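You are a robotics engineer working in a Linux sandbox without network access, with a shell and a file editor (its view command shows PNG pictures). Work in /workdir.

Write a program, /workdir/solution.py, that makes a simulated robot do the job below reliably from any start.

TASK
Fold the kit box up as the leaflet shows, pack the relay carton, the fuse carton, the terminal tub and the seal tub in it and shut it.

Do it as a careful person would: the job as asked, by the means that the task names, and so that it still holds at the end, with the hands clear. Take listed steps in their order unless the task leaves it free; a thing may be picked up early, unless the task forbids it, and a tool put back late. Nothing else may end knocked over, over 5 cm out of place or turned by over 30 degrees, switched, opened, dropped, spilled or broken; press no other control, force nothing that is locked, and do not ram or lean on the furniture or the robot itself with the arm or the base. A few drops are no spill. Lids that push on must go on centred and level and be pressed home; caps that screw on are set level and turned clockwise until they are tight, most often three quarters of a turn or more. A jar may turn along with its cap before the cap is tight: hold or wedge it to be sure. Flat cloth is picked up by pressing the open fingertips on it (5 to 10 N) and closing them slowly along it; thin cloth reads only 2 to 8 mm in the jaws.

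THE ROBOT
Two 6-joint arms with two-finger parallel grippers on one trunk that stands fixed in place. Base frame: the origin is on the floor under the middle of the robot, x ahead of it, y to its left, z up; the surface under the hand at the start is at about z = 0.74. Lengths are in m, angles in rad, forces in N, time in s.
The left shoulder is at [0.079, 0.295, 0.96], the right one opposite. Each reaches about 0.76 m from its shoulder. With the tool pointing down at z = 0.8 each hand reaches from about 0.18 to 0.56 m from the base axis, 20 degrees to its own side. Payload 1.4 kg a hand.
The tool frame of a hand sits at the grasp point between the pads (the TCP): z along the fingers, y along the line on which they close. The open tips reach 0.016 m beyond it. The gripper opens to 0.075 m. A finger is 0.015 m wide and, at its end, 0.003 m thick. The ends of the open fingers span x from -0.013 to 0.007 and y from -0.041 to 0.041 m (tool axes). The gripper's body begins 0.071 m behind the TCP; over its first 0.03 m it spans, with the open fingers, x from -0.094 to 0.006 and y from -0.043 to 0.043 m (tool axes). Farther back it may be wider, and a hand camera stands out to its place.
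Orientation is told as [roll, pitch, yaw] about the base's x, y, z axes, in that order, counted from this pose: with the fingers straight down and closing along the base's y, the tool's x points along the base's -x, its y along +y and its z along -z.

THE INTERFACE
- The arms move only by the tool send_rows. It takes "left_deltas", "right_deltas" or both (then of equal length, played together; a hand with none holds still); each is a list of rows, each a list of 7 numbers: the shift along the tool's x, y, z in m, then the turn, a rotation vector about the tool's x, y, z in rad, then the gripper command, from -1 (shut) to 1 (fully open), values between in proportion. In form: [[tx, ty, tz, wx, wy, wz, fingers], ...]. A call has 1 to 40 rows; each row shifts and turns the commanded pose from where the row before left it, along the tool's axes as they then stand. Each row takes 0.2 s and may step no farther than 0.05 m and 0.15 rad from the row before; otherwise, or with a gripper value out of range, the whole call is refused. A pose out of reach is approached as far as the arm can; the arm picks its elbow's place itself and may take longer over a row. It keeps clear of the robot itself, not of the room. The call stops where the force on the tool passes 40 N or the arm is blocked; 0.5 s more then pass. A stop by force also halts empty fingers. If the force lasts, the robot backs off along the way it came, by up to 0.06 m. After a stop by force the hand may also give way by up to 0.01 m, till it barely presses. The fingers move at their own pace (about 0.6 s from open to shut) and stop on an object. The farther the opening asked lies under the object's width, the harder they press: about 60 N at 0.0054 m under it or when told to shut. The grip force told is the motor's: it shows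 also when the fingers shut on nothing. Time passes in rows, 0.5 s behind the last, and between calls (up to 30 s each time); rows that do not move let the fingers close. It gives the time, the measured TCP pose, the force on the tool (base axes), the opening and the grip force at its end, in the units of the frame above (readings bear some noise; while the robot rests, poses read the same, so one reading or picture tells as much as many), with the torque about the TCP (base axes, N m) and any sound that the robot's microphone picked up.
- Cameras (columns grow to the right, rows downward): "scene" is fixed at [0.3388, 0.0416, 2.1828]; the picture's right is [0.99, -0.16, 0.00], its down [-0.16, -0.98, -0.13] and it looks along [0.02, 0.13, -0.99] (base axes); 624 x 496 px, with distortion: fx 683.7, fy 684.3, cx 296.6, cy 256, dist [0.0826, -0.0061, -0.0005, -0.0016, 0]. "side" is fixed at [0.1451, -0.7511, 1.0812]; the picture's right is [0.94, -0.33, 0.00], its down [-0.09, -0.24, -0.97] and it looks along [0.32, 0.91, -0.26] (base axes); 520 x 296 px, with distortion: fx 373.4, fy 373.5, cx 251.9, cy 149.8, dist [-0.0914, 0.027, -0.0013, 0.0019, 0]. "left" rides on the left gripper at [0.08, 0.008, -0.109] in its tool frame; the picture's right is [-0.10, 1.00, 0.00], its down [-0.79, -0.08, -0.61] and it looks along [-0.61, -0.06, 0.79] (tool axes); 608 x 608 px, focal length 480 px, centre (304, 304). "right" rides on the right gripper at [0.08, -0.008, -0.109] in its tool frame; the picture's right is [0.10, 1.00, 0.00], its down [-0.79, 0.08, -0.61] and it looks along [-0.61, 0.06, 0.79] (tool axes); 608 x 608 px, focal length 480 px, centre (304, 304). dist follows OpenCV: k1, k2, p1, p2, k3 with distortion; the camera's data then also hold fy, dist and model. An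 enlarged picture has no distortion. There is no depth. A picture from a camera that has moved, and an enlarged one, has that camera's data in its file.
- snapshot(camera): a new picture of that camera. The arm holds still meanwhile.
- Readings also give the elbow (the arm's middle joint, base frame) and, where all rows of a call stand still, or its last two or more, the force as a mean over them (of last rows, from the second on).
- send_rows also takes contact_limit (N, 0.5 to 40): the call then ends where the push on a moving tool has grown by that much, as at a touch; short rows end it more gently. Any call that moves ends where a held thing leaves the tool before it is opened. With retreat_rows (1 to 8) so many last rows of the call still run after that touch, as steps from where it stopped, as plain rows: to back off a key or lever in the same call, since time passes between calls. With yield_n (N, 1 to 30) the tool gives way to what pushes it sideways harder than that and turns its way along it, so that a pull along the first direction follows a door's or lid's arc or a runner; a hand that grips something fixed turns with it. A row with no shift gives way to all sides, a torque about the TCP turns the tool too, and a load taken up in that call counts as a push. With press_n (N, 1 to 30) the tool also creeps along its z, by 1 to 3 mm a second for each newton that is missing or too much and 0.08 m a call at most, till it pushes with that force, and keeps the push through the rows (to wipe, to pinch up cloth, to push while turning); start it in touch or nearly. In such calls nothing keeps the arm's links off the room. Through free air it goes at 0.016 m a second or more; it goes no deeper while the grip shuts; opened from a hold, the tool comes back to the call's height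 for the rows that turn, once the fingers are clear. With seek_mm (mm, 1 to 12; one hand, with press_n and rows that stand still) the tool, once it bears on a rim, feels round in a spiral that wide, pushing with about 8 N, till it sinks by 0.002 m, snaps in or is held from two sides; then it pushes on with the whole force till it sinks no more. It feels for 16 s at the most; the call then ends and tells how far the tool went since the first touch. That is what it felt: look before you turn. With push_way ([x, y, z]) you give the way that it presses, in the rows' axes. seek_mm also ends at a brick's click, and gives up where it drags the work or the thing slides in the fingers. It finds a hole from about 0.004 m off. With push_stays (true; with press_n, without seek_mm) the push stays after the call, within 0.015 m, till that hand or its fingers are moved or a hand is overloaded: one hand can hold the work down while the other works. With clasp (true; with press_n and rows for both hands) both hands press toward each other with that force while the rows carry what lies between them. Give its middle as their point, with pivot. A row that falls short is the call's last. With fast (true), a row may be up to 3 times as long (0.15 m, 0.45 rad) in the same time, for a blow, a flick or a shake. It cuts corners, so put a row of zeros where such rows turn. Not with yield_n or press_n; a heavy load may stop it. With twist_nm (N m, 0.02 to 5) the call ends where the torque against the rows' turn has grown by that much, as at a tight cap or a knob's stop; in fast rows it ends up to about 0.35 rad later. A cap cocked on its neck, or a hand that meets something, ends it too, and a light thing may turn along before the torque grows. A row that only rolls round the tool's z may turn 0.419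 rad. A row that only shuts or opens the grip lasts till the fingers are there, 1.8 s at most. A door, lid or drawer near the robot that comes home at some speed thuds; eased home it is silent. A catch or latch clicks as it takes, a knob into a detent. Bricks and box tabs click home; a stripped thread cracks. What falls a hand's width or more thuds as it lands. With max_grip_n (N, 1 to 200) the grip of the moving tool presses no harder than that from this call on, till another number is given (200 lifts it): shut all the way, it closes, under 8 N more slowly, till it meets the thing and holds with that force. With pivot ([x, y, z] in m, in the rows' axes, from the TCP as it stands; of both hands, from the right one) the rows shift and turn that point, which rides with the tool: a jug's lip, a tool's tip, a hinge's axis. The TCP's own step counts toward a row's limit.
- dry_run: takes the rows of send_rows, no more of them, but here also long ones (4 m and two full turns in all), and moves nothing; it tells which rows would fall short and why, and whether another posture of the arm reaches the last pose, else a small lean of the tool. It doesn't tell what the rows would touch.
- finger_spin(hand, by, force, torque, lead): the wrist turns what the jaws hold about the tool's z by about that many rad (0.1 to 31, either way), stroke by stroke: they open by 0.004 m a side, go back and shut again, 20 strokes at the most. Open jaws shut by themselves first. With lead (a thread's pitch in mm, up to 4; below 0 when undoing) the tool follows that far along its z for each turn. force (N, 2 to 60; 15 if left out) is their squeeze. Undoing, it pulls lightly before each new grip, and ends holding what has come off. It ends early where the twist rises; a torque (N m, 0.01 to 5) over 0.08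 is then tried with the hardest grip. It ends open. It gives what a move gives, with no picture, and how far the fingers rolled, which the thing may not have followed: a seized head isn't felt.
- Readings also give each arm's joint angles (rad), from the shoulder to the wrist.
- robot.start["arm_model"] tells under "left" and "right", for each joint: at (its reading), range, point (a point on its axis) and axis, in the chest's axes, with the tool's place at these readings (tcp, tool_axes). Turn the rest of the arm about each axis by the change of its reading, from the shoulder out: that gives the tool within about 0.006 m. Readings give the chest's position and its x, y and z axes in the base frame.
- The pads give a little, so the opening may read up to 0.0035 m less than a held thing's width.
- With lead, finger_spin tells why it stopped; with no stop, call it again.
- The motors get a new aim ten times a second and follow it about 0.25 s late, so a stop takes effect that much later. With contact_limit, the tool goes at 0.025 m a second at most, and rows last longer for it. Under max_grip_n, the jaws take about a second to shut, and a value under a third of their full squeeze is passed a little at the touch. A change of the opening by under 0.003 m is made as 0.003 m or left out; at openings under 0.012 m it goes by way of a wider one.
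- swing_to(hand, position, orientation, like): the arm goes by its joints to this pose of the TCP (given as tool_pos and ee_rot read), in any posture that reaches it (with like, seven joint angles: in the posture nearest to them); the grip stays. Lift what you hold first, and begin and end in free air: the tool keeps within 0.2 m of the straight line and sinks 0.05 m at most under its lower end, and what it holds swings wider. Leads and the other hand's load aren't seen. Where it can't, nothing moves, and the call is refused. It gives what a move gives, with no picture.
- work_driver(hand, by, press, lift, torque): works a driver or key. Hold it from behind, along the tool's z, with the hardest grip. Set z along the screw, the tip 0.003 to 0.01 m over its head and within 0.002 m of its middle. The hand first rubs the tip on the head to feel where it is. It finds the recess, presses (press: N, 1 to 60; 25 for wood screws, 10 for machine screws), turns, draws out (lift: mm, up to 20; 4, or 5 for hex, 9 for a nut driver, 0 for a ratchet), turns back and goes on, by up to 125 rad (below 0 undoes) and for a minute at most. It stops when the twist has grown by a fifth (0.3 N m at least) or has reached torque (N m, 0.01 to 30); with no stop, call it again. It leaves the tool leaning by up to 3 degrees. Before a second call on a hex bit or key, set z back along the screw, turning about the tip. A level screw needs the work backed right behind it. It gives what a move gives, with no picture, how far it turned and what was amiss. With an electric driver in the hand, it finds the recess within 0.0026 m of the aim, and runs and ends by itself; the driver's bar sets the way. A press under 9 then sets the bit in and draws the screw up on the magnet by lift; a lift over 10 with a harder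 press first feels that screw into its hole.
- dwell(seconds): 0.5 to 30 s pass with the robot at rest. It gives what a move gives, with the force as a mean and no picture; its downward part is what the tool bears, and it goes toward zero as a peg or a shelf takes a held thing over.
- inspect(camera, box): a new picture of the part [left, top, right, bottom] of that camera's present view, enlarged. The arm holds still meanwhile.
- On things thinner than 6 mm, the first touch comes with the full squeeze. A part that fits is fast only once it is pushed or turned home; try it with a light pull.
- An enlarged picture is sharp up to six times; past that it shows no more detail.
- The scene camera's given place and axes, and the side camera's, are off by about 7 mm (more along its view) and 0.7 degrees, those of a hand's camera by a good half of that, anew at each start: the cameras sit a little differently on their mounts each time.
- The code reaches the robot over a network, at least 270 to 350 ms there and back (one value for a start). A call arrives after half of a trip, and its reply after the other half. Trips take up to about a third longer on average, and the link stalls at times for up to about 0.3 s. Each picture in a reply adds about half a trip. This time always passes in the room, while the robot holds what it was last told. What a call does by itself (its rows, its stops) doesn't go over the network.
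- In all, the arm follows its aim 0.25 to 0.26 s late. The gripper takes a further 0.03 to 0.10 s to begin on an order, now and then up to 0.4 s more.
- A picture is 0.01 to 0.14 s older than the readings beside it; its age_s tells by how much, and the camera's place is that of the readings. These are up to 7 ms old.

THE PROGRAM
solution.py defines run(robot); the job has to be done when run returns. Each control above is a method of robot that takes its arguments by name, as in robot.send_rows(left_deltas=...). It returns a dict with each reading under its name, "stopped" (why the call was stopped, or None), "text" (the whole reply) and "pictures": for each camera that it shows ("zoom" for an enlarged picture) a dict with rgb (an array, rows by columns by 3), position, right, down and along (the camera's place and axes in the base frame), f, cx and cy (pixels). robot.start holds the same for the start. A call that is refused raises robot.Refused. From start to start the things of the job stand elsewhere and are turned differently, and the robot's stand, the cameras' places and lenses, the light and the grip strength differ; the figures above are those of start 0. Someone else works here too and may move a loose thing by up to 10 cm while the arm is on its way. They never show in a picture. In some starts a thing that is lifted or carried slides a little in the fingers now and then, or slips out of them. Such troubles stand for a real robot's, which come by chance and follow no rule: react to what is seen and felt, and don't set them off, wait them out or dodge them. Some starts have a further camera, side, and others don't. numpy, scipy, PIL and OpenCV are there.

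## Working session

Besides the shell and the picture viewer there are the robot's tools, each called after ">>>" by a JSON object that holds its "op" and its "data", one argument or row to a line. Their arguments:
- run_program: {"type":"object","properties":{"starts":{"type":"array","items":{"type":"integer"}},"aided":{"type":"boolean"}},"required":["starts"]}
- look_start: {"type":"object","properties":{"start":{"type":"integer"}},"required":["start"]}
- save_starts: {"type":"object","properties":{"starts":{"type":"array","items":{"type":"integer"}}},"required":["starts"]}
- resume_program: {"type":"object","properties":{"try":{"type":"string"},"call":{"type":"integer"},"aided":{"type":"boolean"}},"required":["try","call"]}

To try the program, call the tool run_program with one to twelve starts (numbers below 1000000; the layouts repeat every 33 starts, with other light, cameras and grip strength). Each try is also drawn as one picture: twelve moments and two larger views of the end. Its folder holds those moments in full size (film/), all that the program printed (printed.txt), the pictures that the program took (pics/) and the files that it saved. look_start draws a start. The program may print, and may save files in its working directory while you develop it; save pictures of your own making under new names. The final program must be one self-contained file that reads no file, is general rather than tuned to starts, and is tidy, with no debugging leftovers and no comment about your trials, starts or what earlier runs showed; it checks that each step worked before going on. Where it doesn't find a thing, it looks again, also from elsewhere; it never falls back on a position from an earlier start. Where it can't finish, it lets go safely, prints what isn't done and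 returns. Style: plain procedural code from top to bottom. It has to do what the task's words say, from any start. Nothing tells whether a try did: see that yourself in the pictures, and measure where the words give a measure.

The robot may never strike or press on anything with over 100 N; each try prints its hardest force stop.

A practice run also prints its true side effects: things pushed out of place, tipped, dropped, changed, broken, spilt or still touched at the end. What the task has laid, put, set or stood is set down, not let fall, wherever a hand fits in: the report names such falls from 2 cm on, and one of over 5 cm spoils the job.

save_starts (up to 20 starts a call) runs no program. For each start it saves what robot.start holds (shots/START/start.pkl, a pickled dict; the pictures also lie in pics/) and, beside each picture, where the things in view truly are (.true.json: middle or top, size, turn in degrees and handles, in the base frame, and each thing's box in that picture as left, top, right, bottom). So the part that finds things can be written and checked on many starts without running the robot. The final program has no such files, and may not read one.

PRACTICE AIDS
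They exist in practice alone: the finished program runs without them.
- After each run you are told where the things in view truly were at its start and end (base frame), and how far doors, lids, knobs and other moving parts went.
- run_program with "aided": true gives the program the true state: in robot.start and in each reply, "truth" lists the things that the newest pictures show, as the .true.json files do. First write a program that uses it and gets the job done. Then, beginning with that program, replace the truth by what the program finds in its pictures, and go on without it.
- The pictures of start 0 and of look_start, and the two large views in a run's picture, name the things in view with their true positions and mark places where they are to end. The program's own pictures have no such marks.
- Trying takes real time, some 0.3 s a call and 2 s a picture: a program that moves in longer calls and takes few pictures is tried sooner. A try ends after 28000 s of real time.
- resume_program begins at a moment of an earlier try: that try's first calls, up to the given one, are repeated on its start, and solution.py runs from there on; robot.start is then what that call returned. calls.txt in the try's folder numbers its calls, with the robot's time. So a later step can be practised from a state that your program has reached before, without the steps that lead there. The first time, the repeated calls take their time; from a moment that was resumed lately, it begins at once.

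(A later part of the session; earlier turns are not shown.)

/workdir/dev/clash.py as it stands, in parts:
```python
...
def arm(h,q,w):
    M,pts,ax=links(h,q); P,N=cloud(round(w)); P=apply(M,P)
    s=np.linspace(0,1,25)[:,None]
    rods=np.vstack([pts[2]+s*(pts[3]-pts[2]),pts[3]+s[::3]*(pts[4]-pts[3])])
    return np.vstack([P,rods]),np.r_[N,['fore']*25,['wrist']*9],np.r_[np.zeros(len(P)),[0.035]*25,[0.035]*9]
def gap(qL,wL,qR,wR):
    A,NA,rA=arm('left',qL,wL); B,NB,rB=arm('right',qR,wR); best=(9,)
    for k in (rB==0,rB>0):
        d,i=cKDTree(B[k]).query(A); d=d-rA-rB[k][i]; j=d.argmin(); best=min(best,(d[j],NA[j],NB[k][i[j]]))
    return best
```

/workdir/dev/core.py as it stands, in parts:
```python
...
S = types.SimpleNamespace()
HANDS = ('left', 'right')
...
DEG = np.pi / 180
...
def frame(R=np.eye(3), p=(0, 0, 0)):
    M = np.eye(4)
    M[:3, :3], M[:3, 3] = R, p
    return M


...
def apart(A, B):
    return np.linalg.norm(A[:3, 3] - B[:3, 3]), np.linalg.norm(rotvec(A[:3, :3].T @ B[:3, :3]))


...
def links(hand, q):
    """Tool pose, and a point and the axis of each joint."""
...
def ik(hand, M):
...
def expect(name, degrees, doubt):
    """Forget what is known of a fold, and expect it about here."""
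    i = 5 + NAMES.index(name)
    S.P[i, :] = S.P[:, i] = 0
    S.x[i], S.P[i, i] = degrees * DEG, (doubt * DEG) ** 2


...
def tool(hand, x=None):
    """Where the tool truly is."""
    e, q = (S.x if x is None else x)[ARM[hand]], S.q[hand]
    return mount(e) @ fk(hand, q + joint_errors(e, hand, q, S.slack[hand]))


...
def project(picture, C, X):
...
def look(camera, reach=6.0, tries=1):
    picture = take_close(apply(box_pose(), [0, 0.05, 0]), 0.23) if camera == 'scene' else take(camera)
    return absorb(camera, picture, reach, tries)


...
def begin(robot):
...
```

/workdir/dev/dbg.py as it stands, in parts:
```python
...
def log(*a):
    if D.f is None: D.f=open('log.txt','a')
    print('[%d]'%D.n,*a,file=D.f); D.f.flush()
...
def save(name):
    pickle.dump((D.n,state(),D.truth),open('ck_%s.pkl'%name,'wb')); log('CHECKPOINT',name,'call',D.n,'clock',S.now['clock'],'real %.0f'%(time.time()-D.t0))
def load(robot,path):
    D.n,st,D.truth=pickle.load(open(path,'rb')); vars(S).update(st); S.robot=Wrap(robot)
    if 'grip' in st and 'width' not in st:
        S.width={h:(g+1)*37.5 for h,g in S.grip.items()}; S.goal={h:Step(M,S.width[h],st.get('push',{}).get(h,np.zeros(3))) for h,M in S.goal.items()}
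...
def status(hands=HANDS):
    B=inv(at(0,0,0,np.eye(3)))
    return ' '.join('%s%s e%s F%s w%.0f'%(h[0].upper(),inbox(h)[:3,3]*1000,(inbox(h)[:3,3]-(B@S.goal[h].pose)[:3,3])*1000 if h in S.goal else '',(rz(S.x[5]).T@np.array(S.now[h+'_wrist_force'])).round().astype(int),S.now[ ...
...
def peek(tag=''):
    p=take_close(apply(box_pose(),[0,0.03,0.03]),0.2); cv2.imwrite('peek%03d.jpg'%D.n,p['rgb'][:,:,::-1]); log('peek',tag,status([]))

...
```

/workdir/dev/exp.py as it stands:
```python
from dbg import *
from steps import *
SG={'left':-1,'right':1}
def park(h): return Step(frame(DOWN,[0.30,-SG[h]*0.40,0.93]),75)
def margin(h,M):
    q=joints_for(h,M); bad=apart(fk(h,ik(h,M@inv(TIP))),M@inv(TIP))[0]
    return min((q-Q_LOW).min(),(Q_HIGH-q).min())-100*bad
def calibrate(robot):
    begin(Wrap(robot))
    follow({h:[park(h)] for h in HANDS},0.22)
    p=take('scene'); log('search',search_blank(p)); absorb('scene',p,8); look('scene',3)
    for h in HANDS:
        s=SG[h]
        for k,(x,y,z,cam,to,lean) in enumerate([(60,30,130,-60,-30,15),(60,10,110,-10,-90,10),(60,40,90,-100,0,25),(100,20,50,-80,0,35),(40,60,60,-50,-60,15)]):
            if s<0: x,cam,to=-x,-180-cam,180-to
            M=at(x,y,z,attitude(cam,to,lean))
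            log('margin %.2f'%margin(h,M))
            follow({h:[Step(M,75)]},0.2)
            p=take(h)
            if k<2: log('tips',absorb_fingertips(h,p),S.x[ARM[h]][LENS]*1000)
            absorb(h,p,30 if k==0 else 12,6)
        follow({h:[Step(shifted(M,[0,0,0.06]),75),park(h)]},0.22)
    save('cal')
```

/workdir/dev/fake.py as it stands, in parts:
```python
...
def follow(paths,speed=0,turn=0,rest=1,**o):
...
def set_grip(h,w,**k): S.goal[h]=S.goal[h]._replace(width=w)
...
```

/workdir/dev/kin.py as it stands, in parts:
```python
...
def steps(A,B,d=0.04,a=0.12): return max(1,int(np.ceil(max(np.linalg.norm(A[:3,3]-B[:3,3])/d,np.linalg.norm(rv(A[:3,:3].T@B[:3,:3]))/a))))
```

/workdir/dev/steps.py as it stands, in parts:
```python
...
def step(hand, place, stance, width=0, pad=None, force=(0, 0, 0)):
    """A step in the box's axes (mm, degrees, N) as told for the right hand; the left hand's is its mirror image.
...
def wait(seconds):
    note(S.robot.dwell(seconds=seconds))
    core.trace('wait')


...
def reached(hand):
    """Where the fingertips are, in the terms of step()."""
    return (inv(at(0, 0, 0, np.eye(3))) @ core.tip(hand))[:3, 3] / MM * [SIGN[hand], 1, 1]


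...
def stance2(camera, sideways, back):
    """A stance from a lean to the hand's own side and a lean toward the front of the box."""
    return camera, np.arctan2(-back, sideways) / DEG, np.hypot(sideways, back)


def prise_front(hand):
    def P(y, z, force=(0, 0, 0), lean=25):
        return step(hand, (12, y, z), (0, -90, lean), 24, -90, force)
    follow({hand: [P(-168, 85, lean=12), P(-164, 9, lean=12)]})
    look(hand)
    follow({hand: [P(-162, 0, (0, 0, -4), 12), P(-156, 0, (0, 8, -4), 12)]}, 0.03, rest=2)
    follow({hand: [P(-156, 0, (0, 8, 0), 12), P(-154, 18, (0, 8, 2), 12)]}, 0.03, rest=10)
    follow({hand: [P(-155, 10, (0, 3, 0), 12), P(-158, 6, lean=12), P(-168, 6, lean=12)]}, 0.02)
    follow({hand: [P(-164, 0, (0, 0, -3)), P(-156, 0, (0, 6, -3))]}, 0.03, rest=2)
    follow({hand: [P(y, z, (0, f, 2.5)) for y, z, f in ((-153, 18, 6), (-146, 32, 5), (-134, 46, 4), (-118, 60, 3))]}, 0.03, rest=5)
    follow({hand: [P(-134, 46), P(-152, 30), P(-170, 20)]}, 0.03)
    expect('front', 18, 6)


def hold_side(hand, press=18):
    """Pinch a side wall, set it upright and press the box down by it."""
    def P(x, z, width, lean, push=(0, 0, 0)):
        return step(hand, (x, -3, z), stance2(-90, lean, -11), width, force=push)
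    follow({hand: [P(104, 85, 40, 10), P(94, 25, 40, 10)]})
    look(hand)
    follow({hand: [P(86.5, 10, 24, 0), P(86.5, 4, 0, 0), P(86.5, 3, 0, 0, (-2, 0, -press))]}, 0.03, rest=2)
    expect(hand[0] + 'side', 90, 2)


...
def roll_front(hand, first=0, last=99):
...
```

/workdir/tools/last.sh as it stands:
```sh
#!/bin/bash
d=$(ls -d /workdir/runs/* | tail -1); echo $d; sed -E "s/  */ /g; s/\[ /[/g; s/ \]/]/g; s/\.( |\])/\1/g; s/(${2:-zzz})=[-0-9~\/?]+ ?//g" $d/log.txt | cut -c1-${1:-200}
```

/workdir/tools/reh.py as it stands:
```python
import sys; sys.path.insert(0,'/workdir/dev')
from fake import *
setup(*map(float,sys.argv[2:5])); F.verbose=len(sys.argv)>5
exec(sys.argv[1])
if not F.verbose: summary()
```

```bash
cd /workdir; cat > /tmp/a.py <<'E'
import sys,pickle; sys.path.insert(0,'/workdir/dev')
import core,clash,steps
from steps import *
np.set_printoptions(precision=0,suppress=True)
for ck in ('035_start24/ck_held.pkl','024_start24/ck_held.pkl'):
    n,st,tr=pickle.load(open('/workdir/runs/'+ck,'rb')); vars(S).update(st)
    class R:
        def send_rows(s,**k): raise StopIteration
    def play(aims,rest=0,**o):
        qL=ik('left',S.aim['left'])
        print(len(aims['right']))
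        for i,(M,w) in enumerate(aims['right']):
            g=clash.gap(qL,0,ik('right',M),w); g2=clash.gap(S.q['left'],0,ik('right',M),w); print(i+1,'%.0f'%(g[0]*1000),g[1:],'%.0f'%(g2[0]*1000),g2[1:])
        raise StopIteration
    core.play=play
    try: prise_front('right')
    except StopIteration: pass
    print('left aim-true',(S.aim['left'][:3,3]-tool('left')[:3,3])*1000,apart(S.aim['left'],tool('left'))[1]/DEG,'right',(S.aim['right'][:3,3]-tool('right')[:3,3])*1000)
E
python3 /tmp/a.py
```

```text
16
1 139 (np.str_('fore'), np.str_('body')) 90 (np.str_('body'), np.str_('body'))
2 120 (np.str_('fore'), np.str_('body')) 81 (np.str_('body'), np.str_('body'))
3 105 (np.str_('fore'), np.str_('body')) 79 (np.str_('body'), np.str_('finger'))
4 95 (np.str_('fore'), np.str_('body')) 82 (np.str_('body'), np.str_('finger'))
5 88 (np.str_('fore'), np.str_('body')) 85 (np.str_('body'), np.str_('finger'))
6 85 (np.str_('fore'), np.str_('body')) 85 (np.str_('body'), np.str_('finger'))
7 84 (np.str_('fore'), np.str_('body')) 86 (np.str_('body'), np.str_('finger'))
8 85 (np.str_('fore'), np.str_('body')) 88 (np.str_('body'), np.str_('finger'))
9 81 (np.str_('fore'), np.str_('body')) 91 (np.str_('body'), np.str_('finger'))
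10 75 (np.str_('fore'), np.str_('body')) 94 (np.str_('fore'), np.str_('body'))
11 72 (np.str_('fore'), np.str_('body')) 95 (np.str_('fore'), np.str_('body'))
12 74 (np.str_('fore'), np.str_('body')) 99 (np.str_('fore'), np.str_('body'))
13 80 (np.str_('fore'), np.str_('body')) 103 (np.str_('fore'), np.str_('motor'))
14 100 (np.str_('fore'), np.str_('body')) 108 (np.str_('fore'), np.str_('wrist'))
15 105 (np.str_('fore'), np.str_('motor')) 103 (np.str_('cam'), np.str_('finger'))
16 110 (np.str_('fore'), np.str_('wrist')) 97 (np.str_('cam'), np.str_('finger'))
left aim-true [-12.  39. -78.] 14.484266337652148 right [ 9.  3. -3.]
17
1 187 (np.str_('body'), np.str_('finger')) 140 (np.str_('body'), np.str_('body'))
2 178 (np.str_('fore'), np.str_('body')) 120 (np.str_('body'), np.str_('body'))
3 156 (np.str_('fore'), np.str_('body')) 106 (np.str_('body'), np.str_('body'))
4 137 (np.str_('fore'), np.str_('body')) 98 (np.str_('body'), np.str_('finger'))
5 123 (np.str_('fore'), np.str_('body')) 98 (np.str_('body'), np.str_('finger'))
6 113 (np.str_('fore'), np.str_('body')) 99 (np.str_('body'), np.str_('finger'))
7 107 (np.str_('fore'), np.str_('body')) 100 (np.str_('body'), np.str_('finger'))
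8 104 (np.str_('fore'), np.str_('body')) 98 (np.str_('body'), np.str_('finger'))
9 103 (np.str_('fore'), np.str_('body')) 98 (np.str_('body'), np.str_('finger'))
10 98 (np.str_('fore'), np.str_('body')) 100 (np.str_('body'), np.str_('finger'))
11 90 (np.str_('fore'), np.str_('body')) 103 (np.str_('body'), np.str_('finger'))
12 85 (np.str_('fore'), np.str_('body')) 106 (np.str_('fore'), np.str_('body'))
13 90 (np.str_('fore'), np.str_('body')) 112 (np.str_('fore'), np.str_('motor'))
14 94 (np.str_('fore'), np.str_('body')) 110 (np.str_('fore'), np.str_('motor'))
15 108 (np.str_('fore'), np.str_('body')) 116 (np.str_('fore'), np.str_('wrist'))
16 115 (np.str_('fore'), np.str_('motor')) 107 (np.str_('cam'), np.str_('finger'))
17 118 (np.str_('body'), np.str_('finger')) 101 (np.str_('cam'), np.str_('finger'))
left aim-true [-15.  39. -78.] 15.08616106340369 right [ 8. -1.  8.]
```

View /workdir/runs/035_start24/film/11_312s.png

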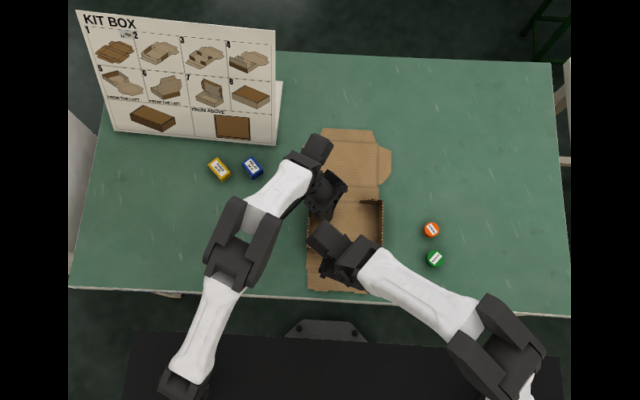

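```bash
cd /workdir; cat > /tmp/a.py <<'E'
import sys,pickle; sys.path.insert(0,'/workdir/dev')
import core,clash
from core import *
st=pickle.load(open('/workdir/shots/0/start.pkl','rb'))
class R: start=st
begin(R)
ims=[]
for cam,k,crop in (('scene',3,(140,170,440,400)),('side',2,(60,0,460,296))):
    p=st['pictures'][cam]; u,_,v=np.linalg.svd(np.stack([p['right'],p['down'],p['along']],1)); C=frame(u@v,p['position'])
    im=cv2.resize(np.clip(p['rgb'][:,:,::-1]*1.8,0,255).astype(np.uint8),None,fx=k,fy=k,interpolation=cv2.INTER_CUBIC)
    for h in HANDS:
        M,pts,ax=links(h,S.q[h])
        for P in list(pts[2:5])+[pts[4]-ax[4]*d for d in (.05,.1)]+[M[:3,3]]:
            u=(project(p,C,P)+.5)*k; z=(P-C[:3,3])@C[:3,2]; cv2.circle(im,tuple(u.astype(int)),int(.03*p['f']/z*k),(0,255,255),1)
    ims.append(im[crop[1]*k:crop[3]*k,crop[0]*k:crop[2]*k])
H=max(i.shape[0] for i in ims); cv2.imwrite('view/a.jpg',np.hstack([np.pad(i,((0,H-i.shape[0]),(0,0),(0,0))) for i in ims]))
E
python3 /tmp/a.py
```

```text
(no output)
```

View /workdir/view/a.jpg

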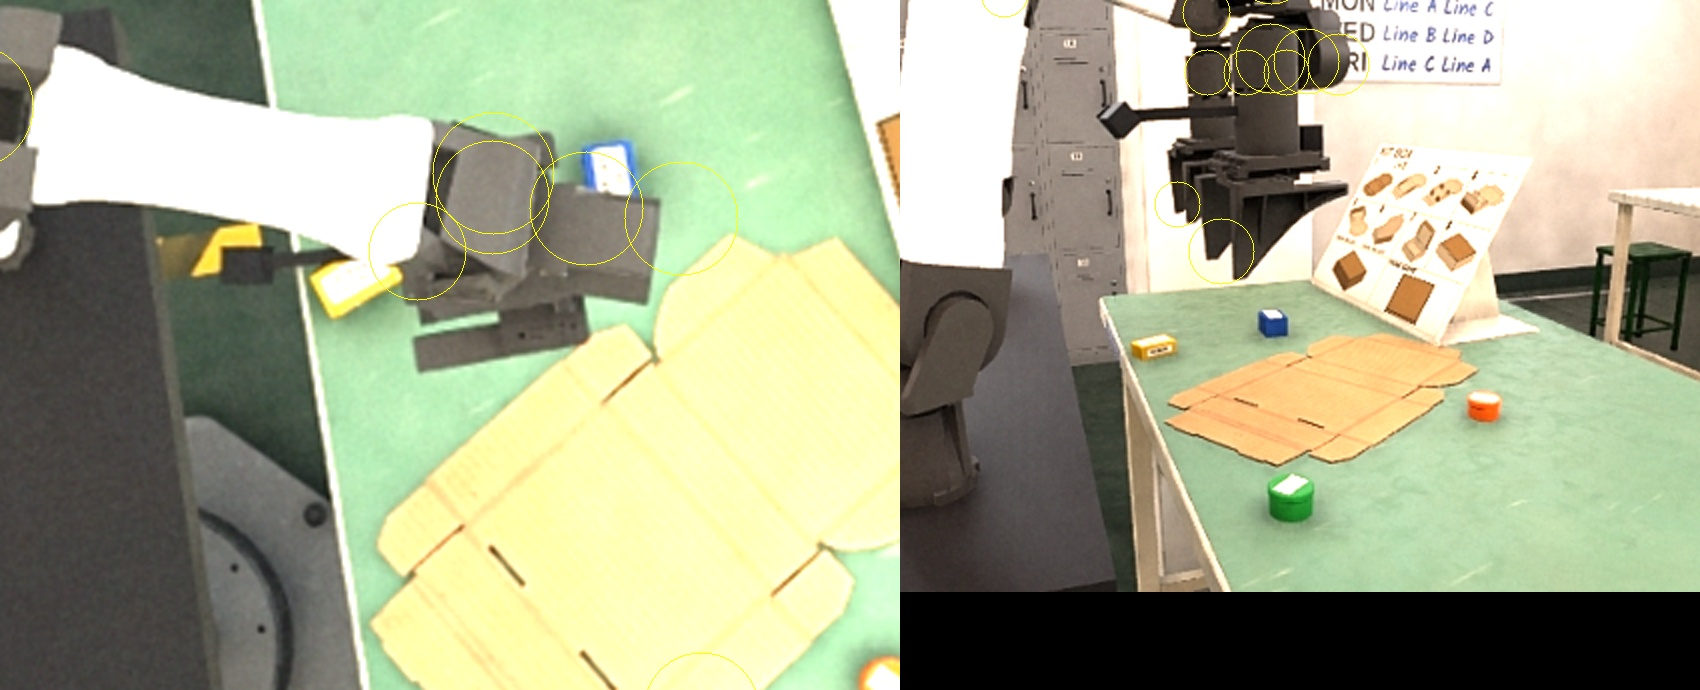

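```bash
cd /workdir; python3 - <<'E'
s=open('dev/clash.py').read()
s=s.replace("pts[3]+s[::3]*(pts[4]-pts[3])])","pts[3]+s[::3]*(pts[4]-pts[3]),pts[4]-s[::3]*ax[4]*0.068])").replace("['wrist']*9],","['wrist']*9,['nose']*9],").replace("[0.035]*25,[0.035]*9]","[0.035]*25,[0.035]*18]")
open('dev/clash.py','w').write(s)
E
cat > /tmp/a.py <<'E'
import sys,pickle; sys.path.insert(0,'/workdir/dev')
import core,clash,steps
from steps import *
for ck in ('035_start24/ck_held.pkl','024_start24/ck_held.pkl'):
    n,st,tr=pickle.load(open('/workdir/runs/'+ck,'rb')); vars(S).update(st)
    def play(aims,rest=0,**o):
        qL=ik('left',S.aim['left'])
        for i,(M,w) in list(enumerate(aims['right']))[8:]:
            g=clash.gap(qL,0,ik('right',M),w); g2=clash.gap(S.q['left'],0,ik('right',M),w); print(i+1,'%.0f %s/%s'%(g[0]*1000,*g[1:]),'%.0f %s/%s'%(g2[0]*1000,*g2[1:]),end=' | ')
        print(); raise StopIteration
    core.play=play
    try: prise_front('right')
    except StopIteration: pass
E
python3 /tmp/a.py
```

```text
9 51 fore/nose 46 fore/nose | 10 42 fore/nose 42 fore/nose | 11 35 fore/nose 40 fore/nose | 12 33 fore/nose 41 fore/nose | 13 35 fore/nose 45 fore/nose | 14 44 fore/nose 61 fore/nose | 15 55 fore/nose 77 fore/nose | 16 68 fore/nose 94 fore/nose | 
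9 80 fore/nose 71 fore/nose | 10 66 fore/nose 62 fore/nose | 11 55 fore/nose 55 fore/nose | 12 47 fore/nose 52 fore/nose | 13 44 fore/nose 54 fore/nose | 14 45 fore/nose 57 fore/nose | 15 54 fore/nose 71 fore/nose | 16 65 fore/nose 86 fore/nose | 17 77 fore/nose 101 cam/finger | 
```

```bash
cd /workdir; python3 - <<'E'
s=open('dev/clash.py').read()
s=s.replace("d=d-rA-rB[k][i];","d=d-rA-rB[k][i]-0.012*(rA>0)-0.012*(rB[k][i]>0);")
open('dev/clash.py','w').write(s)
s=open('dev/steps.py').read()
a=s.index('def prise_front'); b=s.index('def hold_side')
s=s[:a]+'''def prise_front(hand, grip=10):
    def P(y, z, force=(0, 0, 0), x=14):
        return step(hand, (x, y, z + 2), stance2(0, 18, 8), 24, -90, force)
    follow({hand: [P(-165, 60, x=130), P(-168, 30), P(-164, 8)]})
    look(hand)
    follow({hand: [P(-162, 0, (0, 0, -4)), P(-156, 0, (0, grip, -4))]}, 0.03, rest=2)
    for z in range(18, 64, 5):
        follow({hand: [P(z * z / 200 - 156, z, (0, grip, 0))]}, 0.03, rest=0)
        if reached(hand)[2] > 45:
            break
    _, y, z = reached(hand) - [0, 12, 0]
    follow({hand: [P(y, z), P(y - 15, max(z, 45) + 10), P(-175, 50), P(-175, 8)]}, 0.06)
    expect('front', 8, 5)


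'''+s[b:]
open('dev/steps.py','w').write(s)
E
for h in "33,14,18,stance2(-45,33,-6)" "33,20,18,stance2(-35,33,-8)" ; do echo $h; python3 tools/reh.py "folds(rside=86,lside=86,rfe=88,lfe=88,rbe=88,lbe=88); stand_by('right'); hold_floor('left',$h); prise_front('right'); roll_front('right')" 0.427 0.0 -90 | tail -3; done; python3 tools/reh.py "walls_and_ears()" 0.427 0.0 -90
```

```text
33,14,18,stance2(-45,33,-6)
hold_floor     j 0.38 l4@0 gap 144 body/body@1 x 106 fore z 52 body card 2 finger/lside@0
prise_front    j 0.57 r3@0 gap 49 CMD fore/nose@0 x 204 body z 75 body 
roll_front     j 0.65 r3@0 gap 43 body/finger@11 x 158 wrist z 56 body card -1 finger/inner@0
33,20,18,stance2(-35,33,-8)
hold_floor     j 0.30 l4@0 gap 140 body/body@1 x 107 fore z 53 body card 4 finger/lside@0
prise_front    j 0.57 r3@0 gap 48 CMD fore/nose@0 x 204 body z 75 body 
roll_front     j 0.65 r3@0 gap 43 body/finger@11 x 158 wrist z 56 body card -1 finger/inner@0
hold_floor     j 0.45 l4@0 gap 186 body/body@0 x 108 fore z 57 body card 3 finger/lbe@0
prise_side     j 0.56 r4@0 gap 68 CMD finger/nose@1 x 326 cam z 81 body 
push_side      j 0.65 l4@0 gap 24 nose/nose@14 x 326 cam z 66 body 
lift_hand      j 0.79 l6@0 gap 82 nose/fore@0 x 312 finger z 57 body card 7 finger/rside@0
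stand_by       j 0.64 l4@0 gap 101 finger/body@0 x 353 finger z 145 body 
turn_ear       j 0.30 l6@1 gap 32 finger/body@0 x 231 body z 89 body card -1 finger/rbe@1
```

```bash
cd /workdir; cat > solution.py <<'E'
import sys; sys.path.insert(0,'/workdir/dev')
from exp import *
def run(robot):
    load(robot,'/workdir/runs/035_start24/ck_held.pkl')
    prise_front('right')
    save('prised')
    roll_front('right',0,6)
    for k in range(6,15):
        roll_front('right',k,k+1)
        if k in(10,12): peek()
    set_grip('right',0); wait(1); log(status()); peek()
    save('rolled')
E
```

```text
(no output)
```

>>> {"op": "resume_program", "data": {
  "try": "035_start24",
  "call": 97,
  "aided": true
}}

```text
start 24: the program ran to its end; ended at 348 s after 23 calls; force stops 0; side effects: kit box is still touched; kit box right front ear is still touched; picture: runs/036_start24/film.png
truly, at the start (base frame, m): kit box middle [0.393, 0.037, 0.741], turned -81.0 degrees; relay carton middle [0.569, 0.239, 0.755], turned -139.0 degrees; kit box inside top [0.395, 0.038, 0.743], turned -81.0 degrees; fuse carton middle [0.562, 0.323, 0.75], turned -135.0 degrees; terminal tub middle [0.363, -0.221, 0.753], turned -41.0 degrees; seal tub middle [0.435, -0.215, 0.751], turned 36.0 degrees; kit box right front ear middle [0.321, -0.084, 0.741], turned to -0.0 degrees (shut 90.0, open 0.0); kit box right side middle [0.411, -0.069, 0.741], turned to 0.0 degrees (shut 90.0, open 0.0); kit box front wall middle [0.306, 0.023, 0.741], turned to -0.0 degrees (shut 90.0, open 0.0); kit box wall top middle [0.281, 0.019, 0.741], turned to -0.0 degrees (shut 90.0, open 0.0); kit box inner wall middle [0.257, 0.015, 0.741], turned to -0.0 degrees (shut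 90.0, open 0.0); kit box right back ear middle [0.497, -0.055, 0.741], turned to 0.0 degrees (shut 90.0, open 0.0); kit box back wall middle [0.48, 0.052, 0.741], turned to -0.0 degrees (shut 90.0, open 0.0); kit box left front ear middle [0.286, 0.129, 0.741], turned to -0.0 degrees (shut 90.0, open 0.0); kit box left side middle [0.375, 0.144, 0.741], turned to 0.0 degrees (shut 90.0, open 0.0); kit box right lid wing middle [0.581, -0.031, 0.741], turned to 0.0 degrees (shut 90.0, open 0.0)
truly, at the end (base frame, m): kit box middle [0.432, -0.001, 0.741], turned -90.0 degrees; relay carton middle [0.569, 0.239, 0.755], turned -139.0 degrees; kit box inside top [0.434, -0.001, 0.743], turned -90.0 degrees; fuse carton middle [0.562, 0.323, 0.75], turned -135.0 degrees; terminal tub middle [0.363, -0.221, 0.753], turned -41.0 degrees; seal tub middle [0.435, -0.215, 0.751], turned 36.0 degrees; kit box right front ear middle [0.367, -0.064, 0.767], turned to 87.1 degrees (shut 90.0, open 0.0); kit box front wall middle [0.344, -0.001, 0.742], turned to -0.0 degrees (shut 90.0, open 0.0); kit box left side middle [0.432, 0.087, 0.763], turned to 87.3 degrees (shut 90.0, open 0.0); kit box left back ear middle [0.497, 0.062, 0.764], turned to 87.2 degrees (shut 90.0, open 0.0); kit box wall top middle [0.319, -0.001, 0.742], turned to 0.1 degrees (shut 90.0, open 0.0); kit box left front ear middle [0.368, 0.06, 0.764], turned to 87.8 degrees (shut 90.0, open 0.0); kit box inner wall middle [0.295, -0.001, 0.742], turned to 0.1 degrees (shut 90.0, open 0.0); kit box back wall middle [0.52, -0.001, 0.742], turned to 0.0 degrees (shut 90.0, open 0.0); kit box right side middle [0.432, -0.091, 0.763], turned to 80.7 degrees (shut 90.0, open 0.0); kit box right back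 ear middle [0.496, -0.067, 0.767], turned to 88.6 degrees (shut 90.0, open 0.0)
truly, parts that move: kit box right front ear turns from 90 (shut) to 0 (open) degrees: -0 at the start, -0 to 88.4 on the way, 87.1 at the end; kit box right side turns from 90 (shut) to 0 (open) degrees: 0 at the start, 0 to 85.8 on the way, 80.7 at the end; kit box front wall turns from 90 (shut) to 0 (open) degrees: -0 at the start, -0 to 8.4 on the way, -0 at the end; kit box wall top turns from 90 (shut) to 0 (open) degrees: -0 at the start, -0.5 to 11 on the way, 0.1 at the end; kit box inner wall turns from 90 (shut) to 0 (open) degrees: -0 at the start, -0.3 to 10.1 on the way, 0.1 at the end; kit box right back ear turns from 90 (shut) to 0 (open) degrees: 0 at the start, 0 to 88.7 on the way, 88.6 at the end; kit box back wall turns from 90 (shut) to 0 (open) degrees: -0 at the start, -0 to 0.7 on the way, 0 at the end; kit box left front ear turns from 90 (shut) to 0 (open) degrees: -0 at the start, -0 to 87.8 on the way, 87.8 at the end
```

```bash
cd /workdir; tools/last.sh 190 'rbe|lbe'
```

```text
/workdir/runs/036_start24
[98] prise_front R[19 -153.8 8.7] e[4.7 -1.7 -2.9] F[0 0 1] w24 | rside=86 lside=87 rfe=88 lfe=88 (431 0 741 y-90 t0)
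[99] look right True fit 0.61 n 526 0.1s jump [-1.9 1.2 0] box [423.4 -3.3] -90.5 (431 0 741 y-90 t0) rside=86~3/86 lside=89~0/87 rfe=90~0/88 lfe=87~1/88 
[100] prise_front R[19.3 -140.3 3.9] e[5 3.8 0.3] F[4 -12 6] w25 | rside=86 lside=87 rfe=88 lfe=88 (432 0 741 y-90 t0)
[101] prise_front R[20 -137.4 21.7] e[5.7 5.1 0] F[-4 -8 -1] w25 | rside=86 lside=87 rfe=88 lfe=88 front=6 top=6 inner=5 (432 0 741 y-90 t0)
[102] prise_front R[20 -136 27.3] e[5.7 5.4 0.6] F[3 -12 0] w25 | rside=86 lside=87 rfe=88 lfe=88 front=7 top=9 inner=8 (432 0 741 y-90 t0)
[103] prise_front R[20.4 -133.7 32.5] e[6.1 6.5 0.8] F[0 -12 -2] w25 | rside=86 lside=87 rfe=88 lfe=88 front=8 top=11 inner=10 (432 0 741 y-90 t0)
[104] prise_front R[8.4 -92.4 53] e[-5.8 46.2 16.3] F[-1 1 -3] w24 | rside=86 lside=87 rfe=88 lfe=88 (432 0 741 y-90 t0)
[105] prise_front R[15.6 -164.6 10.5] e[1.3 -1.5 -1.1] F[0 1 2] w24 | rside=86 lside=87 rfe=88 lfe=88 (432 -1 741 y-90 t0)
[105] CHECKPOINT prised call 105 clock 325.7 real 61
[106] roll_front R[21.7 -74.4 82.9] e[-3.9 17.3 8.5] F[2 -2 0] w14 | rside=86 lside=87 rfe=88 lfe=88 (432 -1 741 y-90 t0)
[107] roll_front R[23.2 -55.5 81.1] e[-2.3 19.2 5.9] F[0 -3 2] w24 | rside=86 lside=87 rfe=88 lfe=88 (432 -1 741 y-90 t0)
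[108] roll_front R[28.6 -33 75.3] e[3.1 34.2 3.5] F[-1 -1 -1] w32 | rside=86 lside=87 rfe=88 lfe=88 (432 -1 741 y-90 t0)
[109] roll_front R[33.4 -46.3 58.9] e[7.7 12.8 -6.3] F[1 -4 1] w35 | rside=86 lside=87 rfe=88 lfe=88 (432 -1 741 y-90 t0)
[110] roll_front R[37.7 -55.3 40.3] e[11.7 -2.8 -14.3] F[1 -2 0] w38 | rside=86 lside=87 rfe=88 lfe=88 (432 -1 741 y-90 t0)
[111] roll_front R[53.2 -82.5 13.6] e[27.2 -31.4 -29.2] F[2 -4 1] w38 | rside=86 lside=87 rfe=81 lfe=88 (432 -1 741 y-90 t0)
[112] peek | rside=86 lside=87 rfe=80 lfe=88 (432 -1 741 y-90 t0)
[113] roll_front R[57.9 -97.4 6.9] e[31.9 -45.4 -26] F[0 5 7] w35 | rside=83 lside=87 rfe=47 lfe=88 (432 -1 741 y-90 t0)
[114] roll_front R[54.2 -97 6.6] e[28.2 -41.7 -19.1] F[1 5 5] w30 | rside=82 lside=87 rfe=45 lfe=88 (432 -1 741 y-90 t0)
[115] peek | rside=82 lside=87 rfe=45 lfe=88 (432 -1 741 y-90 t0)
[116] roll_front R[39.2 -88.5 6.8] e[13.2 -30 -14] F[-1 2 0] w24 | rside=82 lside=87 rfe=68 lfe=88 (432 -1 741 y-90 t0)
[117] roll_front R[31.7 -77.8 8.5] e[5.7 -17.6 -10.5] F[-2 2 -1] w18 | rside=82 lside=87 rfe=69 lfe=88 (432 -1 741 y-90 t0)
[119] wait | rside=81 lside=87 rfe=87 lfe=88 (432 -1 741 y-90 t0) t348 real 95
[119] L[-36.7 13.2 3.2] e[-3.2 -1.3 0.2] F[-3 -2 23] w0 R[27.3 -66.7 10.8] e[1.3 -6.5 -8.3] F[0 3 0] w2 | rside=81 lside=87 rfe=87 lfe=88 (432 -1 741 y-90 t0)
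[120] peek | rside=81 lside=87 rfe=87 lfe=88 (432 -1 741 y-90 t0)
[120] CHECKPOINT rolled call 120 clock 347.7 real 97
```

```bash
cd /workdir; for r in 028 029; do sed -E "s/  */ /g; s/\[ /[/g; s/ \]/]/g; s/(rbe|lbe)=[-0-9~\/?]+ ?//g" runs/${r}_start24/log.txt | cut -c1-170; done; python3 - <<'E'
import pickle,glob
for f in sorted(glob.glob('/workdir/runs/028_start24/ck*')): print(f)
E
```

```text
[94] run R[13.7 -153.7 11.9] e[1.7 -1.4 0.4] F[0 0 1] w25 | rside=73 lside=68 rfe=82 lfe=80 (427 2 741 y-90 t0)
[95] run R[14. -142.5 3.5] e[2. 1.8 1.] F[3 -11 6] w24 | rside=73 lside=68 rfe=82 lfe=80 (427 2 741 y-90 t0)
[96] run R[14.6 -138.9 25.] e[2.6 3.4 4.5] F[0 -8 -1] w24 | rside=73 lside=68 rfe=82 lfe=80 front=7 top=7 inner=6 (428 2 741 y-90 t0)
[96] angles {'front': 6.8, 'top': 7.2, 'inner': 6.5}
[97] run R[13.1 -157.4 6.6] e[1.1 -1.1 -1.9] F[-3 2 -2] w23 | rside=73 lside=68 rfe=82 lfe=80 top=1 inner=1 (428 2 741 y-90 t0)
[97] angles {'front': 0.9, 'top': 1.3, 'inner': 1.3}
[98] run R[10.8 -143.5 6.7] e[-1.2 1.6 1.6] F[2 -8 6] w23 | rside=73 lside=68 rfe=82 lfe=80 top=1 inner=1 (428 2 741 y-90 t0)
[98] angles {'front': 0.7, 'top': 1.2, 'inner': 1.2}
[99] run R[11.4 -139.3 28.2] e[-0.6 2.8 5.1] F[0 -6 -2] w24 | rside=73 lside=68 rfe=82 lfe=80 front=9 top=7 inner=6 (428 2 741 y-90 t0)
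[99] angles {'front': 9.0, 'top': 7.3, 'inner': 6.4}
[100] run R[11.8 -131.9 42.3] e[-0.2 3.3 5.2] F[-2 -5 -4] w23 | rside=73 lside=68 rfe=82 lfe=80 front=16 top=12 inner=11 (428 2 741 y-90 t0)
[100] angles {'front': 15.5, 'top': 12.0, 'inner': 10.6}
[101] run R[11.8 -118. 57.4] e[-0.2 5.1 6.3] F[0 -4 -1] w23 | rside=73 lside=68 rfe=82 lfe=80 front=30 top=12 inner=11 (428 2 741 y-90 t0)
[101] angles {'front': 29.9, 'top': 12.2, 'inner': 10.9}
[102] run R[11.4 -102.8 69.7] e[-0.6 8.3 6.6] F[1 -2 -3] w23 | rside=73 lside=68 rfe=82 lfe=80 front=46 top=9 inner=8 (428 2 741 y-90 t0)
[102] angles {'front': 45.7, 'top': 9.3, 'inner': 8.1}
[103] run R[12.8 -159.2 25.2] e[0.8 -0.1 0.1] F[0 1 2] w23 | rside=73 lside=68 rfe=82 lfe=80 front=17 (428 2 741 y-90 t0)
[103] angles {'front': 16.9, 'top': 0.5, 'inner': 0.7}
[103] CHECKPOINT prised call 103 clock 295.9 real 32
[104] roll_front R[27.7 -155.3 3.3] e[1.7 -0.3 0.3] F[0 -1 1] w0 | rside=73 lside=68 rfe=82 lfe=80 front=15 (428 2 741 y-90 t0)
[105] roll_front R[26.8 -147. 20.8] e[0.8 4.1 3.4] F[1 -7 0] w0 | rside=73 lside=68 rfe=82 lfe=80 front=23 (428 2 741 y-90 t0)
[106] roll_front R[27.5 -133.5 43.5] e[1.5 7.2 5.4] F[2 -5 -1] w0 | rside=73 lside=68 rfe=82 lfe=80 front=36 top=5 inner=4 (428 2 741 y-90 t0)
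[107] roll_front R[27.8 -118.8 57.7] e[1.8 7.8 3.] F[1 -3 -4] w0 | rside=73 lside=68 rfe=82 lfe=80 front=46 top=7 inner=6 (428 2 741 y-90 t0)
[108] roll_front R[27. -103.5 68.4] e[1. 4.7 0.3] F[0 -2 -3] w0 | rside=73 lside=68 rfe=82 lfe=80 front=59 top=7 inner=6 (428 2 741 y-90 t0)
[109] roll_front R[26.5 -88.3 74.4] e[0.7 3.4 0.] F[1 -4 -1] w14 | rside=72 lside=67 rfe=84 lfe=83 front=75 top=7 inner=6 (428 2 741 y-90 t0)
[110] roll_front R[25.8 -65. 76.3] e[0.2 7. 1.5] F[2 -5 1] w24 | rside=72 lside=67 rfe=108 lfe=103 front=96 top=8 inner=6 (428 2 741 y-90 t0)
[111] roll_front R[26.3 -49.2 69.1] e[0.7 11.9 -0.6] F[1 -5 3] w32 | rside=69 lside=64 rfe=143 lfe=129 front=104 top=18 inner=12 (428 2 741 y-90 t0)
[112] roll_front R[26.2 -45.6 65.5] e[0.4 8.9 2.4] F[2 -4 5] w35 | rside=67 lside=62 rfe=146 lfe=134 front=106 top=25 inner=12 (428 2 741 y-90 t0)
[113] roll_front R[25.9 -38.4 55.] e[-0.1 10.2 2.3] F[1 -2 5] w35 | rside=64 lside=61 rfe=144 lfe=141 front=107 top=46 inner=12 (428 2 741 y-90 t0)
[114] roll_front R[26.2 -37.8 44.] e[0.2 10.3 4.] F[1 -1 9] w35 | rside=63 lside=62 rfe=155 lfe=154 front=109 top=59 inner=12 (428 2 741 y-90 t0)
[115] peek | rside=63 lside=62 rfe=155 lfe=154 front=109 top=59 inner=12 (428 2 741 y-90 t0)
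[115] CHECKPOINT rolled call 115 clock 313.6 real 53
[104] lift_hand L[-33.7 12.4 86.5] e[2.3 -1.6 1.5] F[-1 0 -2] w0 | rside=73 lside=68 rfe=82 lfe=80 front=17 (428 2 742 y-90 t0)
[105] hold_side L[-92.7 -3.3 24.4] e[1.3 -0.3 -0.6] F[-1 0 2] w40 | lside=68 rfe=82 lfe=80 front=17 (428 2 742 y-90 t0)
[106] look left True fit 0.90 n 349 0.1s jump [-0. -1.1 -0.6] box [419.6 1.4] -89.7 (428 2 742 y-90 t0) rside=73~1/? lside=68~0/68 rfe=82~1/82 lfe=80~1/80 front=17~1/17
[107] hold_side L[-81.8 5. 13.7] e[4.7 8. 10.7] F[-5 -2 25] w2 | lside=89 rfe=82 lfe=80 front=16 (430 -2 741 y-89 t0)
[107] CHECKPOINT side call 107 clock 306.1 real 45
[108] roll_front R[28.1 -156.8 2.7] e[2.1 -1.8 -0.3] F[-2 0 1] w0 | lside=89 rfe=82 lfe=80 front=14 (430 -2 741 y-89 t0)
[109] roll_front R[25.9 -145.5 21.2] e[-0.1 5.6 3.8] F[0 -7 1] w0 | rside=73 lside=89 rfe=82 lfe=80 front=21 (430 -2 741 y-89 t0)
[110] roll_front R[27.2 -132. 45.1] e[1.2 8.7 7.] F[2 -4 -1] w0 | rside=73 lside=88 rfe=82 lfe=83 front=33 top=6 inner=5 (430 -2 741 y-89 t0)
[111] roll_front R[27.2 -118.6 59.2] e[1.2 7.9 4.5] F[0 -2 -2] w0 | rside=73 lside=89 rfe=82 lfe=85 front=45 top=6 inner=5 (430 -2 742 y-89 t0)
[112] roll_front R[26.6 -104.2 69.6] e[0.6 4. 1.5] F[0 -3 -4] w0 | rside=73 lside=89 rfe=82 lfe=87 front=57 top=7 inner=6 (430 -2 742 y-89 t0)
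[113] roll_front R[26.1 -86.9 75.4] e[0.5 4.8 1.] F[3 -5 1] w14 | rside=72 lside=89 rfe=84 lfe=88 front=75 top=7 inner=6 (430 -2 742 y-89 t0)
[114] roll_front R[26. -68.6 76.3] e[0.5 6.1 1.2] F[2 -6 1] w24 | rside=72 lside=89 rfe=92 lfe=90 front=91 top=9 inner=8 (430 -2 741 y-89 t0)
[115] roll_front R[27.1 -55.9 70.] e[1.6 11.3 -1.8] F[1 -9 2] w32 | rside=72 lside=89 rfe=99 lfe=95 front=91 top=30 inner=13 (430 -2 741 y-89 t0)
[116] roll_front R[26.7 -53.1 64.9] e[1. 6. -0.3] F[1 -4 4] w36 | rside=73 lside=89 rfe=104 lfe=96 front=91 top=44 inner=13 (431 -2 741 y-89 t0)
[117] roll_front R[26.5 -48.9 54.8] e[0.5 3.6 0.2] F[1 -4 5] w38 | rside=80 lside=89 rfe=113 lfe=97 front=91 top=65 inner=13 (431 -2 741 y-89 t0)
[118] roll_front R[27.2 -49.9 40.9] e[1.2 1.3 -1.8] F[-1 1 10] w39 | rside=92 lside=89 rfe=113 lfe=90 front=91 top=86 inner=13 (431 -2 741 y-89 t0)
[119] peek | rside=92 lside=89 rfe=113 lfe=90 front=91 top=86 inner=13 (431 -2 741 y-89 t0)
[120] roll_front R[28.7 -53. 38.1] e[2.7 -1. 5.2] F[0 4 16] w36 | rside=92 lside=89 rfe=112 lfe=90 front=90 top=87 inner=14 (431 -2 741 y-89 t0)
[121] roll_front R[27. -51.9 38.7] e[1. 3.3 13.] F[4 2 17] w33 | rside=92 lside=89 rfe=111 lfe=90 front=90 top=86 inner=15 (430 -2 741 y-89 t0)
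[122] peek | rside=92 lside=89 rfe=111 lfe=90 front=90 top=86 inner=15 (430 -2 741 y-89 t0)
[123] roll_front R[25.9 -52. 40.3] e[-0.1 6.5 19.5] F[5 -2 16] w28 | rside=92 lside=89 rfe=110 lfe=90 front=90 top=85 inner=17 (430 -2 741 y-89 t0)
[124] roll_front R[25.1 -54.1 43.] e[-0.9 6.1 24.] F[5 -2 13] w20 | rside=92 lside=89 rfe=110 lfe=90 front=91 top=86 inner=15 (430 -2 741 y-89 t0)
[126] L[-81.3 5.6 13.5] e[5.2 8.6 10.5] F[-4 -2 25] w2 R[23.1 -54. 46.2] e[-2.9 6.2 27.2] F[5 0 13] w0 | rside=88 lside=89 rfe=102 lfe=90 front=91 top=84 inner=6 (431 -2 
[127] peek | rside=88 lside=89 rfe=102 lfe=90 front=91 top=84 inner=6 (431 -2 741 y-89 t0)
[129] lift_hand R[28.1 -60.4 84.4] e[2.1 -0.2 -0.6] F[0 1 -1] w30 | rside=74 lside=89 rfe=82 lfe=86 front=52 top=52 inner=5 (431 -2 741 y-89 t0)
[130] lift_hand R[27.6 -59.5 85.8] e[1.6 0.7 0.8] F[0 0 -3] w30 | rside=74 lside=89 rfe=82 lfe=86 front=52 top=52 inner=5 (431 -2 741 y-89 t0)
[131] stand_by R[171.9 -0.5 84.3] e[1.9 -0.5 -0.7] F[0 -1 2] w0 | rside=74 lside=89 rfe=82 lfe=86 front=52 top=52 inner=5 (431 -3 741 y-89 t0)
[132] STOPPED stopped in row 1 (left hand): the force on the tool passed its limit at 40 N (the readings are from after the stop); the commanded pose is now the measured 
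[132] TEXT ['stops so far: 1, the hardest at 40 N', 'stopped in row 1 (left hand): the force on the tool passed its limit at 40 N (the readings are from after the stop); 
[133] TEXT ['left hand out of reach, approached as far as the arm can: row 9 (row 9: joint 4 at its end (1 is at the shoulder); short by 0.013 m and 0.017 rad)', 'stops s
/workdir/runs/028_start24/ck_prised.pkl
/workdir/runs/028_start24/ck_rolled.pkl
```

```bash
cd /workdir; python3 - <<'E'
s=open('dev/steps.py').read()
a=s.index('def prise_front'); b=s.index('def hold_side')
s=s[:a]+'''def prise_front(hand, grip=9):
    def P(y, z, force=(0, 0, 0), lean=25, x=12):
        return step(hand, (x, y, z + 1.5), stance2(0, 15, lean), 24, -90, force)
    follow({hand: [P(-165, 60, lean=10, x=130), P(-168, 30, lean=10), P(-164, 8, lean=10)]})
    look(hand)
    follow({hand: [P(-162, 0, (0, 0, -4), 10), P(-156, 0, (0, grip, -4), 10)]}, 0.03, rest=2)
    follow({hand: [P(-156, 0, (0, grip, 0), 10), P(-154, 18, (0, grip, 1), 10)]}, 0.03, rest=10)
    follow({hand: [P(-155, 10, (0, 4, 0), 10), P(-156, 5, (0, 1, 0), 10), P(-159, 4, lean=10), P(-168, 5, lean=10)]}, 0.02)
    follow({hand: [P(-164, 0, (0, 0, -3)), P(-156, 0, (0, 6, -3))]}, 0.03, rest=2)
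    follow({hand: [P(y, z, (0, f, 2.5)) for y, z, f in ((-153, 18, 6), (-146, 32, 5), (-134, 46, 4), (-118, 60, 3))]}, 0.03, rest=5)
    follow({hand: [P(-134, 46), P(-152, 30), P(-170, 20)]}, 0.03)
    expect('front', 18, 6)


'''+s[b:]
open('dev/steps.py','w').write(s)
E
python3 tools/reh.py "folds(rside=86,lside=86,rfe=88,lfe=88,rbe=88,lbe=88); stand_by('right'); hold_floor('left',33,14,18,stance2(-45,33,-6)); prise_front('right'); roll_front('right')" 0.427 0.0 -90 | tail -2
```

```text
prise_front    j 0.58 r3@0 gap 41 CMD fore/nose@1 x 160 wrist z 61 body 
roll_front     j 0.65 r3@0 gap 43 body/finger@11 x 158 wrist z 56 body card -1 finger/inner@1
```

>>> {"op": "resume_program", "data": {
  "try": "035_start24",
  "call": 97,
  "aided": true
}}

```text
start 24: the program ran to its end; ended at 357 s after 23 calls; force stops 0; side effects: kit box is still touched; kit box front is still touched; kit box inner is still touched; picture: runs/037_start24/film.png
truly, at the start (base frame, m): kit box middle [0.393, 0.037, 0.741], turned -81.0 degrees; relay carton middle [0.569, 0.239, 0.755], turned -139.0 degrees; kit box inside top [0.395, 0.038, 0.743], turned -81.0 degrees; fuse carton middle [0.562, 0.323, 0.75], turned -135.0 degrees; terminal tub middle [0.363, -0.221, 0.753], turned -41.0 degrees; seal tub middle [0.435, -0.215, 0.751], turned 36.0 degrees; kit box right front ear middle [0.321, -0.084, 0.741], turned to -0.0 degrees (shut 90.0, open 0.0); kit box right side middle [0.411, -0.069, 0.741], turned to 0.0 degrees (shut 90.0, open 0.0); kit box front wall middle [0.306, 0.023, 0.741], turned to -0.0 degrees (shut 90.0, open 0.0); kit box wall top middle [0.281, 0.019, 0.741], turned to -0.0 degrees (shut 90.0, open 0.0); kit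 box inner wall middle [0.257, 0.015, 0.741], turned to -0.0 degrees (shut 90.0, open 0.0); kit box right back ear middle [0.497, -0.055, 0.741], turned to 0.0 degrees (shut 90.0, open 0.0); kit box back wall middle [0.48, 0.052, 0.741], turned to -0.0 degrees (shut 90.0, open 0.0); kit box left front ear middle [0.286, 0.129, 0.741], turned to -0.0 degrees (shut 90.0, open 0.0); kit box left side middle [0.375, 0.144, 0.741], turned to 0.0 degrees (shut 90.0, open 0.0); kit box right lid wing middle [0.581, -0.031, 0.741], turned to 0.0 degrees (shut 90.0, open 0.0)
truly, at the end (base frame, m): kit box middle [0.433, -0.001, 0.741], turned -90.0 degrees; relay carton middle [0.569, 0.239, 0.755], turned -139.0 degrees; kit box inside top [0.434, -0.001, 0.743], turned -90.0 degrees; fuse carton middle [0.562, 0.323, 0.75], turned -135.0 degrees; terminal tub middle [0.363, -0.221, 0.753], turned -41.0 degrees; seal tub middle [0.435, -0.215, 0.751], turned 36.0 degrees; kit box right front ear middle [0.369, -0.061, 0.764], turned to 89.7 degrees (shut 90.0, open 0.0); kit box inner wall middle [0.379, -0.001, 0.765], turned to 83.7 degrees (shut 90.0, open 0.0); kit box front wall middle [0.366, -0.001, 0.763], turned to 90.2 degrees (shut 90.0, open 0.0); kit box wall top middle [0.37, -0.001, 0.785], turned to 80.2 degrees (shut 90.0, open 0.0); kit box left side middle [0.433, 0.086, 0.763], turned to 88.8 degrees (shut 90.0, open 0.0); kit box left back ear middle [0.497, 0.062, 0.763], turned to 87.2 degrees (shut 90.0, open 0.0); kit box right side middle [0.433, -0.088, 0.763], turned to 88.7 degrees (shut 90.0, open 0.0); kit box left front ear middle [0.369, 0.059, 0.764], turned to 89.7 degrees (shut 90.0, open 0.0); kit box back wall middle [0.521, -0.001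, 0.742], turned to 0.0 degrees (shut 90.0, open 0.0); kit box right back ear middle [0.496, -0.064, 0.763], turned to 88.6 degrees (shut 90.0, open 0.0)
truly, parts that move: kit box right front ear turns from 90 (shut) to 0 (open) degrees: -0 at the start, -0 to 94.4 on the way, 89.7 at the end; kit box right side turns from 90 (shut) to 0 (open) degrees: 0 at the start, 0 to 90.2 on the way, 88.7 at the end; kit box front wall turns from 90 (shut) to 0 (open) degrees: -0 at the start, -0 to 90.7 on the way, 90.2 at the end; kit box wall top turns from 90 (shut) to 0 (open) degrees: -0 at the start, -0 to 97.6 on the way, 80.2 at the end; kit box inner wall turns from 90 (shut) to 0 (open) degrees: -0 at the start, -0 to 83.7 on the way, 83.7 at the end; kit box right back ear turns from 90 (shut) to 0 (open) degrees: 0 at the start, 0 to 88.6 on the way, 88.6 at the end; kit box back wall turns from 90 (shut) to 0 (open) degrees: -0 at the start, -0 to -0 on the way, 0 at the end; kit box left front ear turns from 90 (shut) to 0 (open) degrees: -0 at the start, -0 to 92 on the way, 89.7 at the end
```

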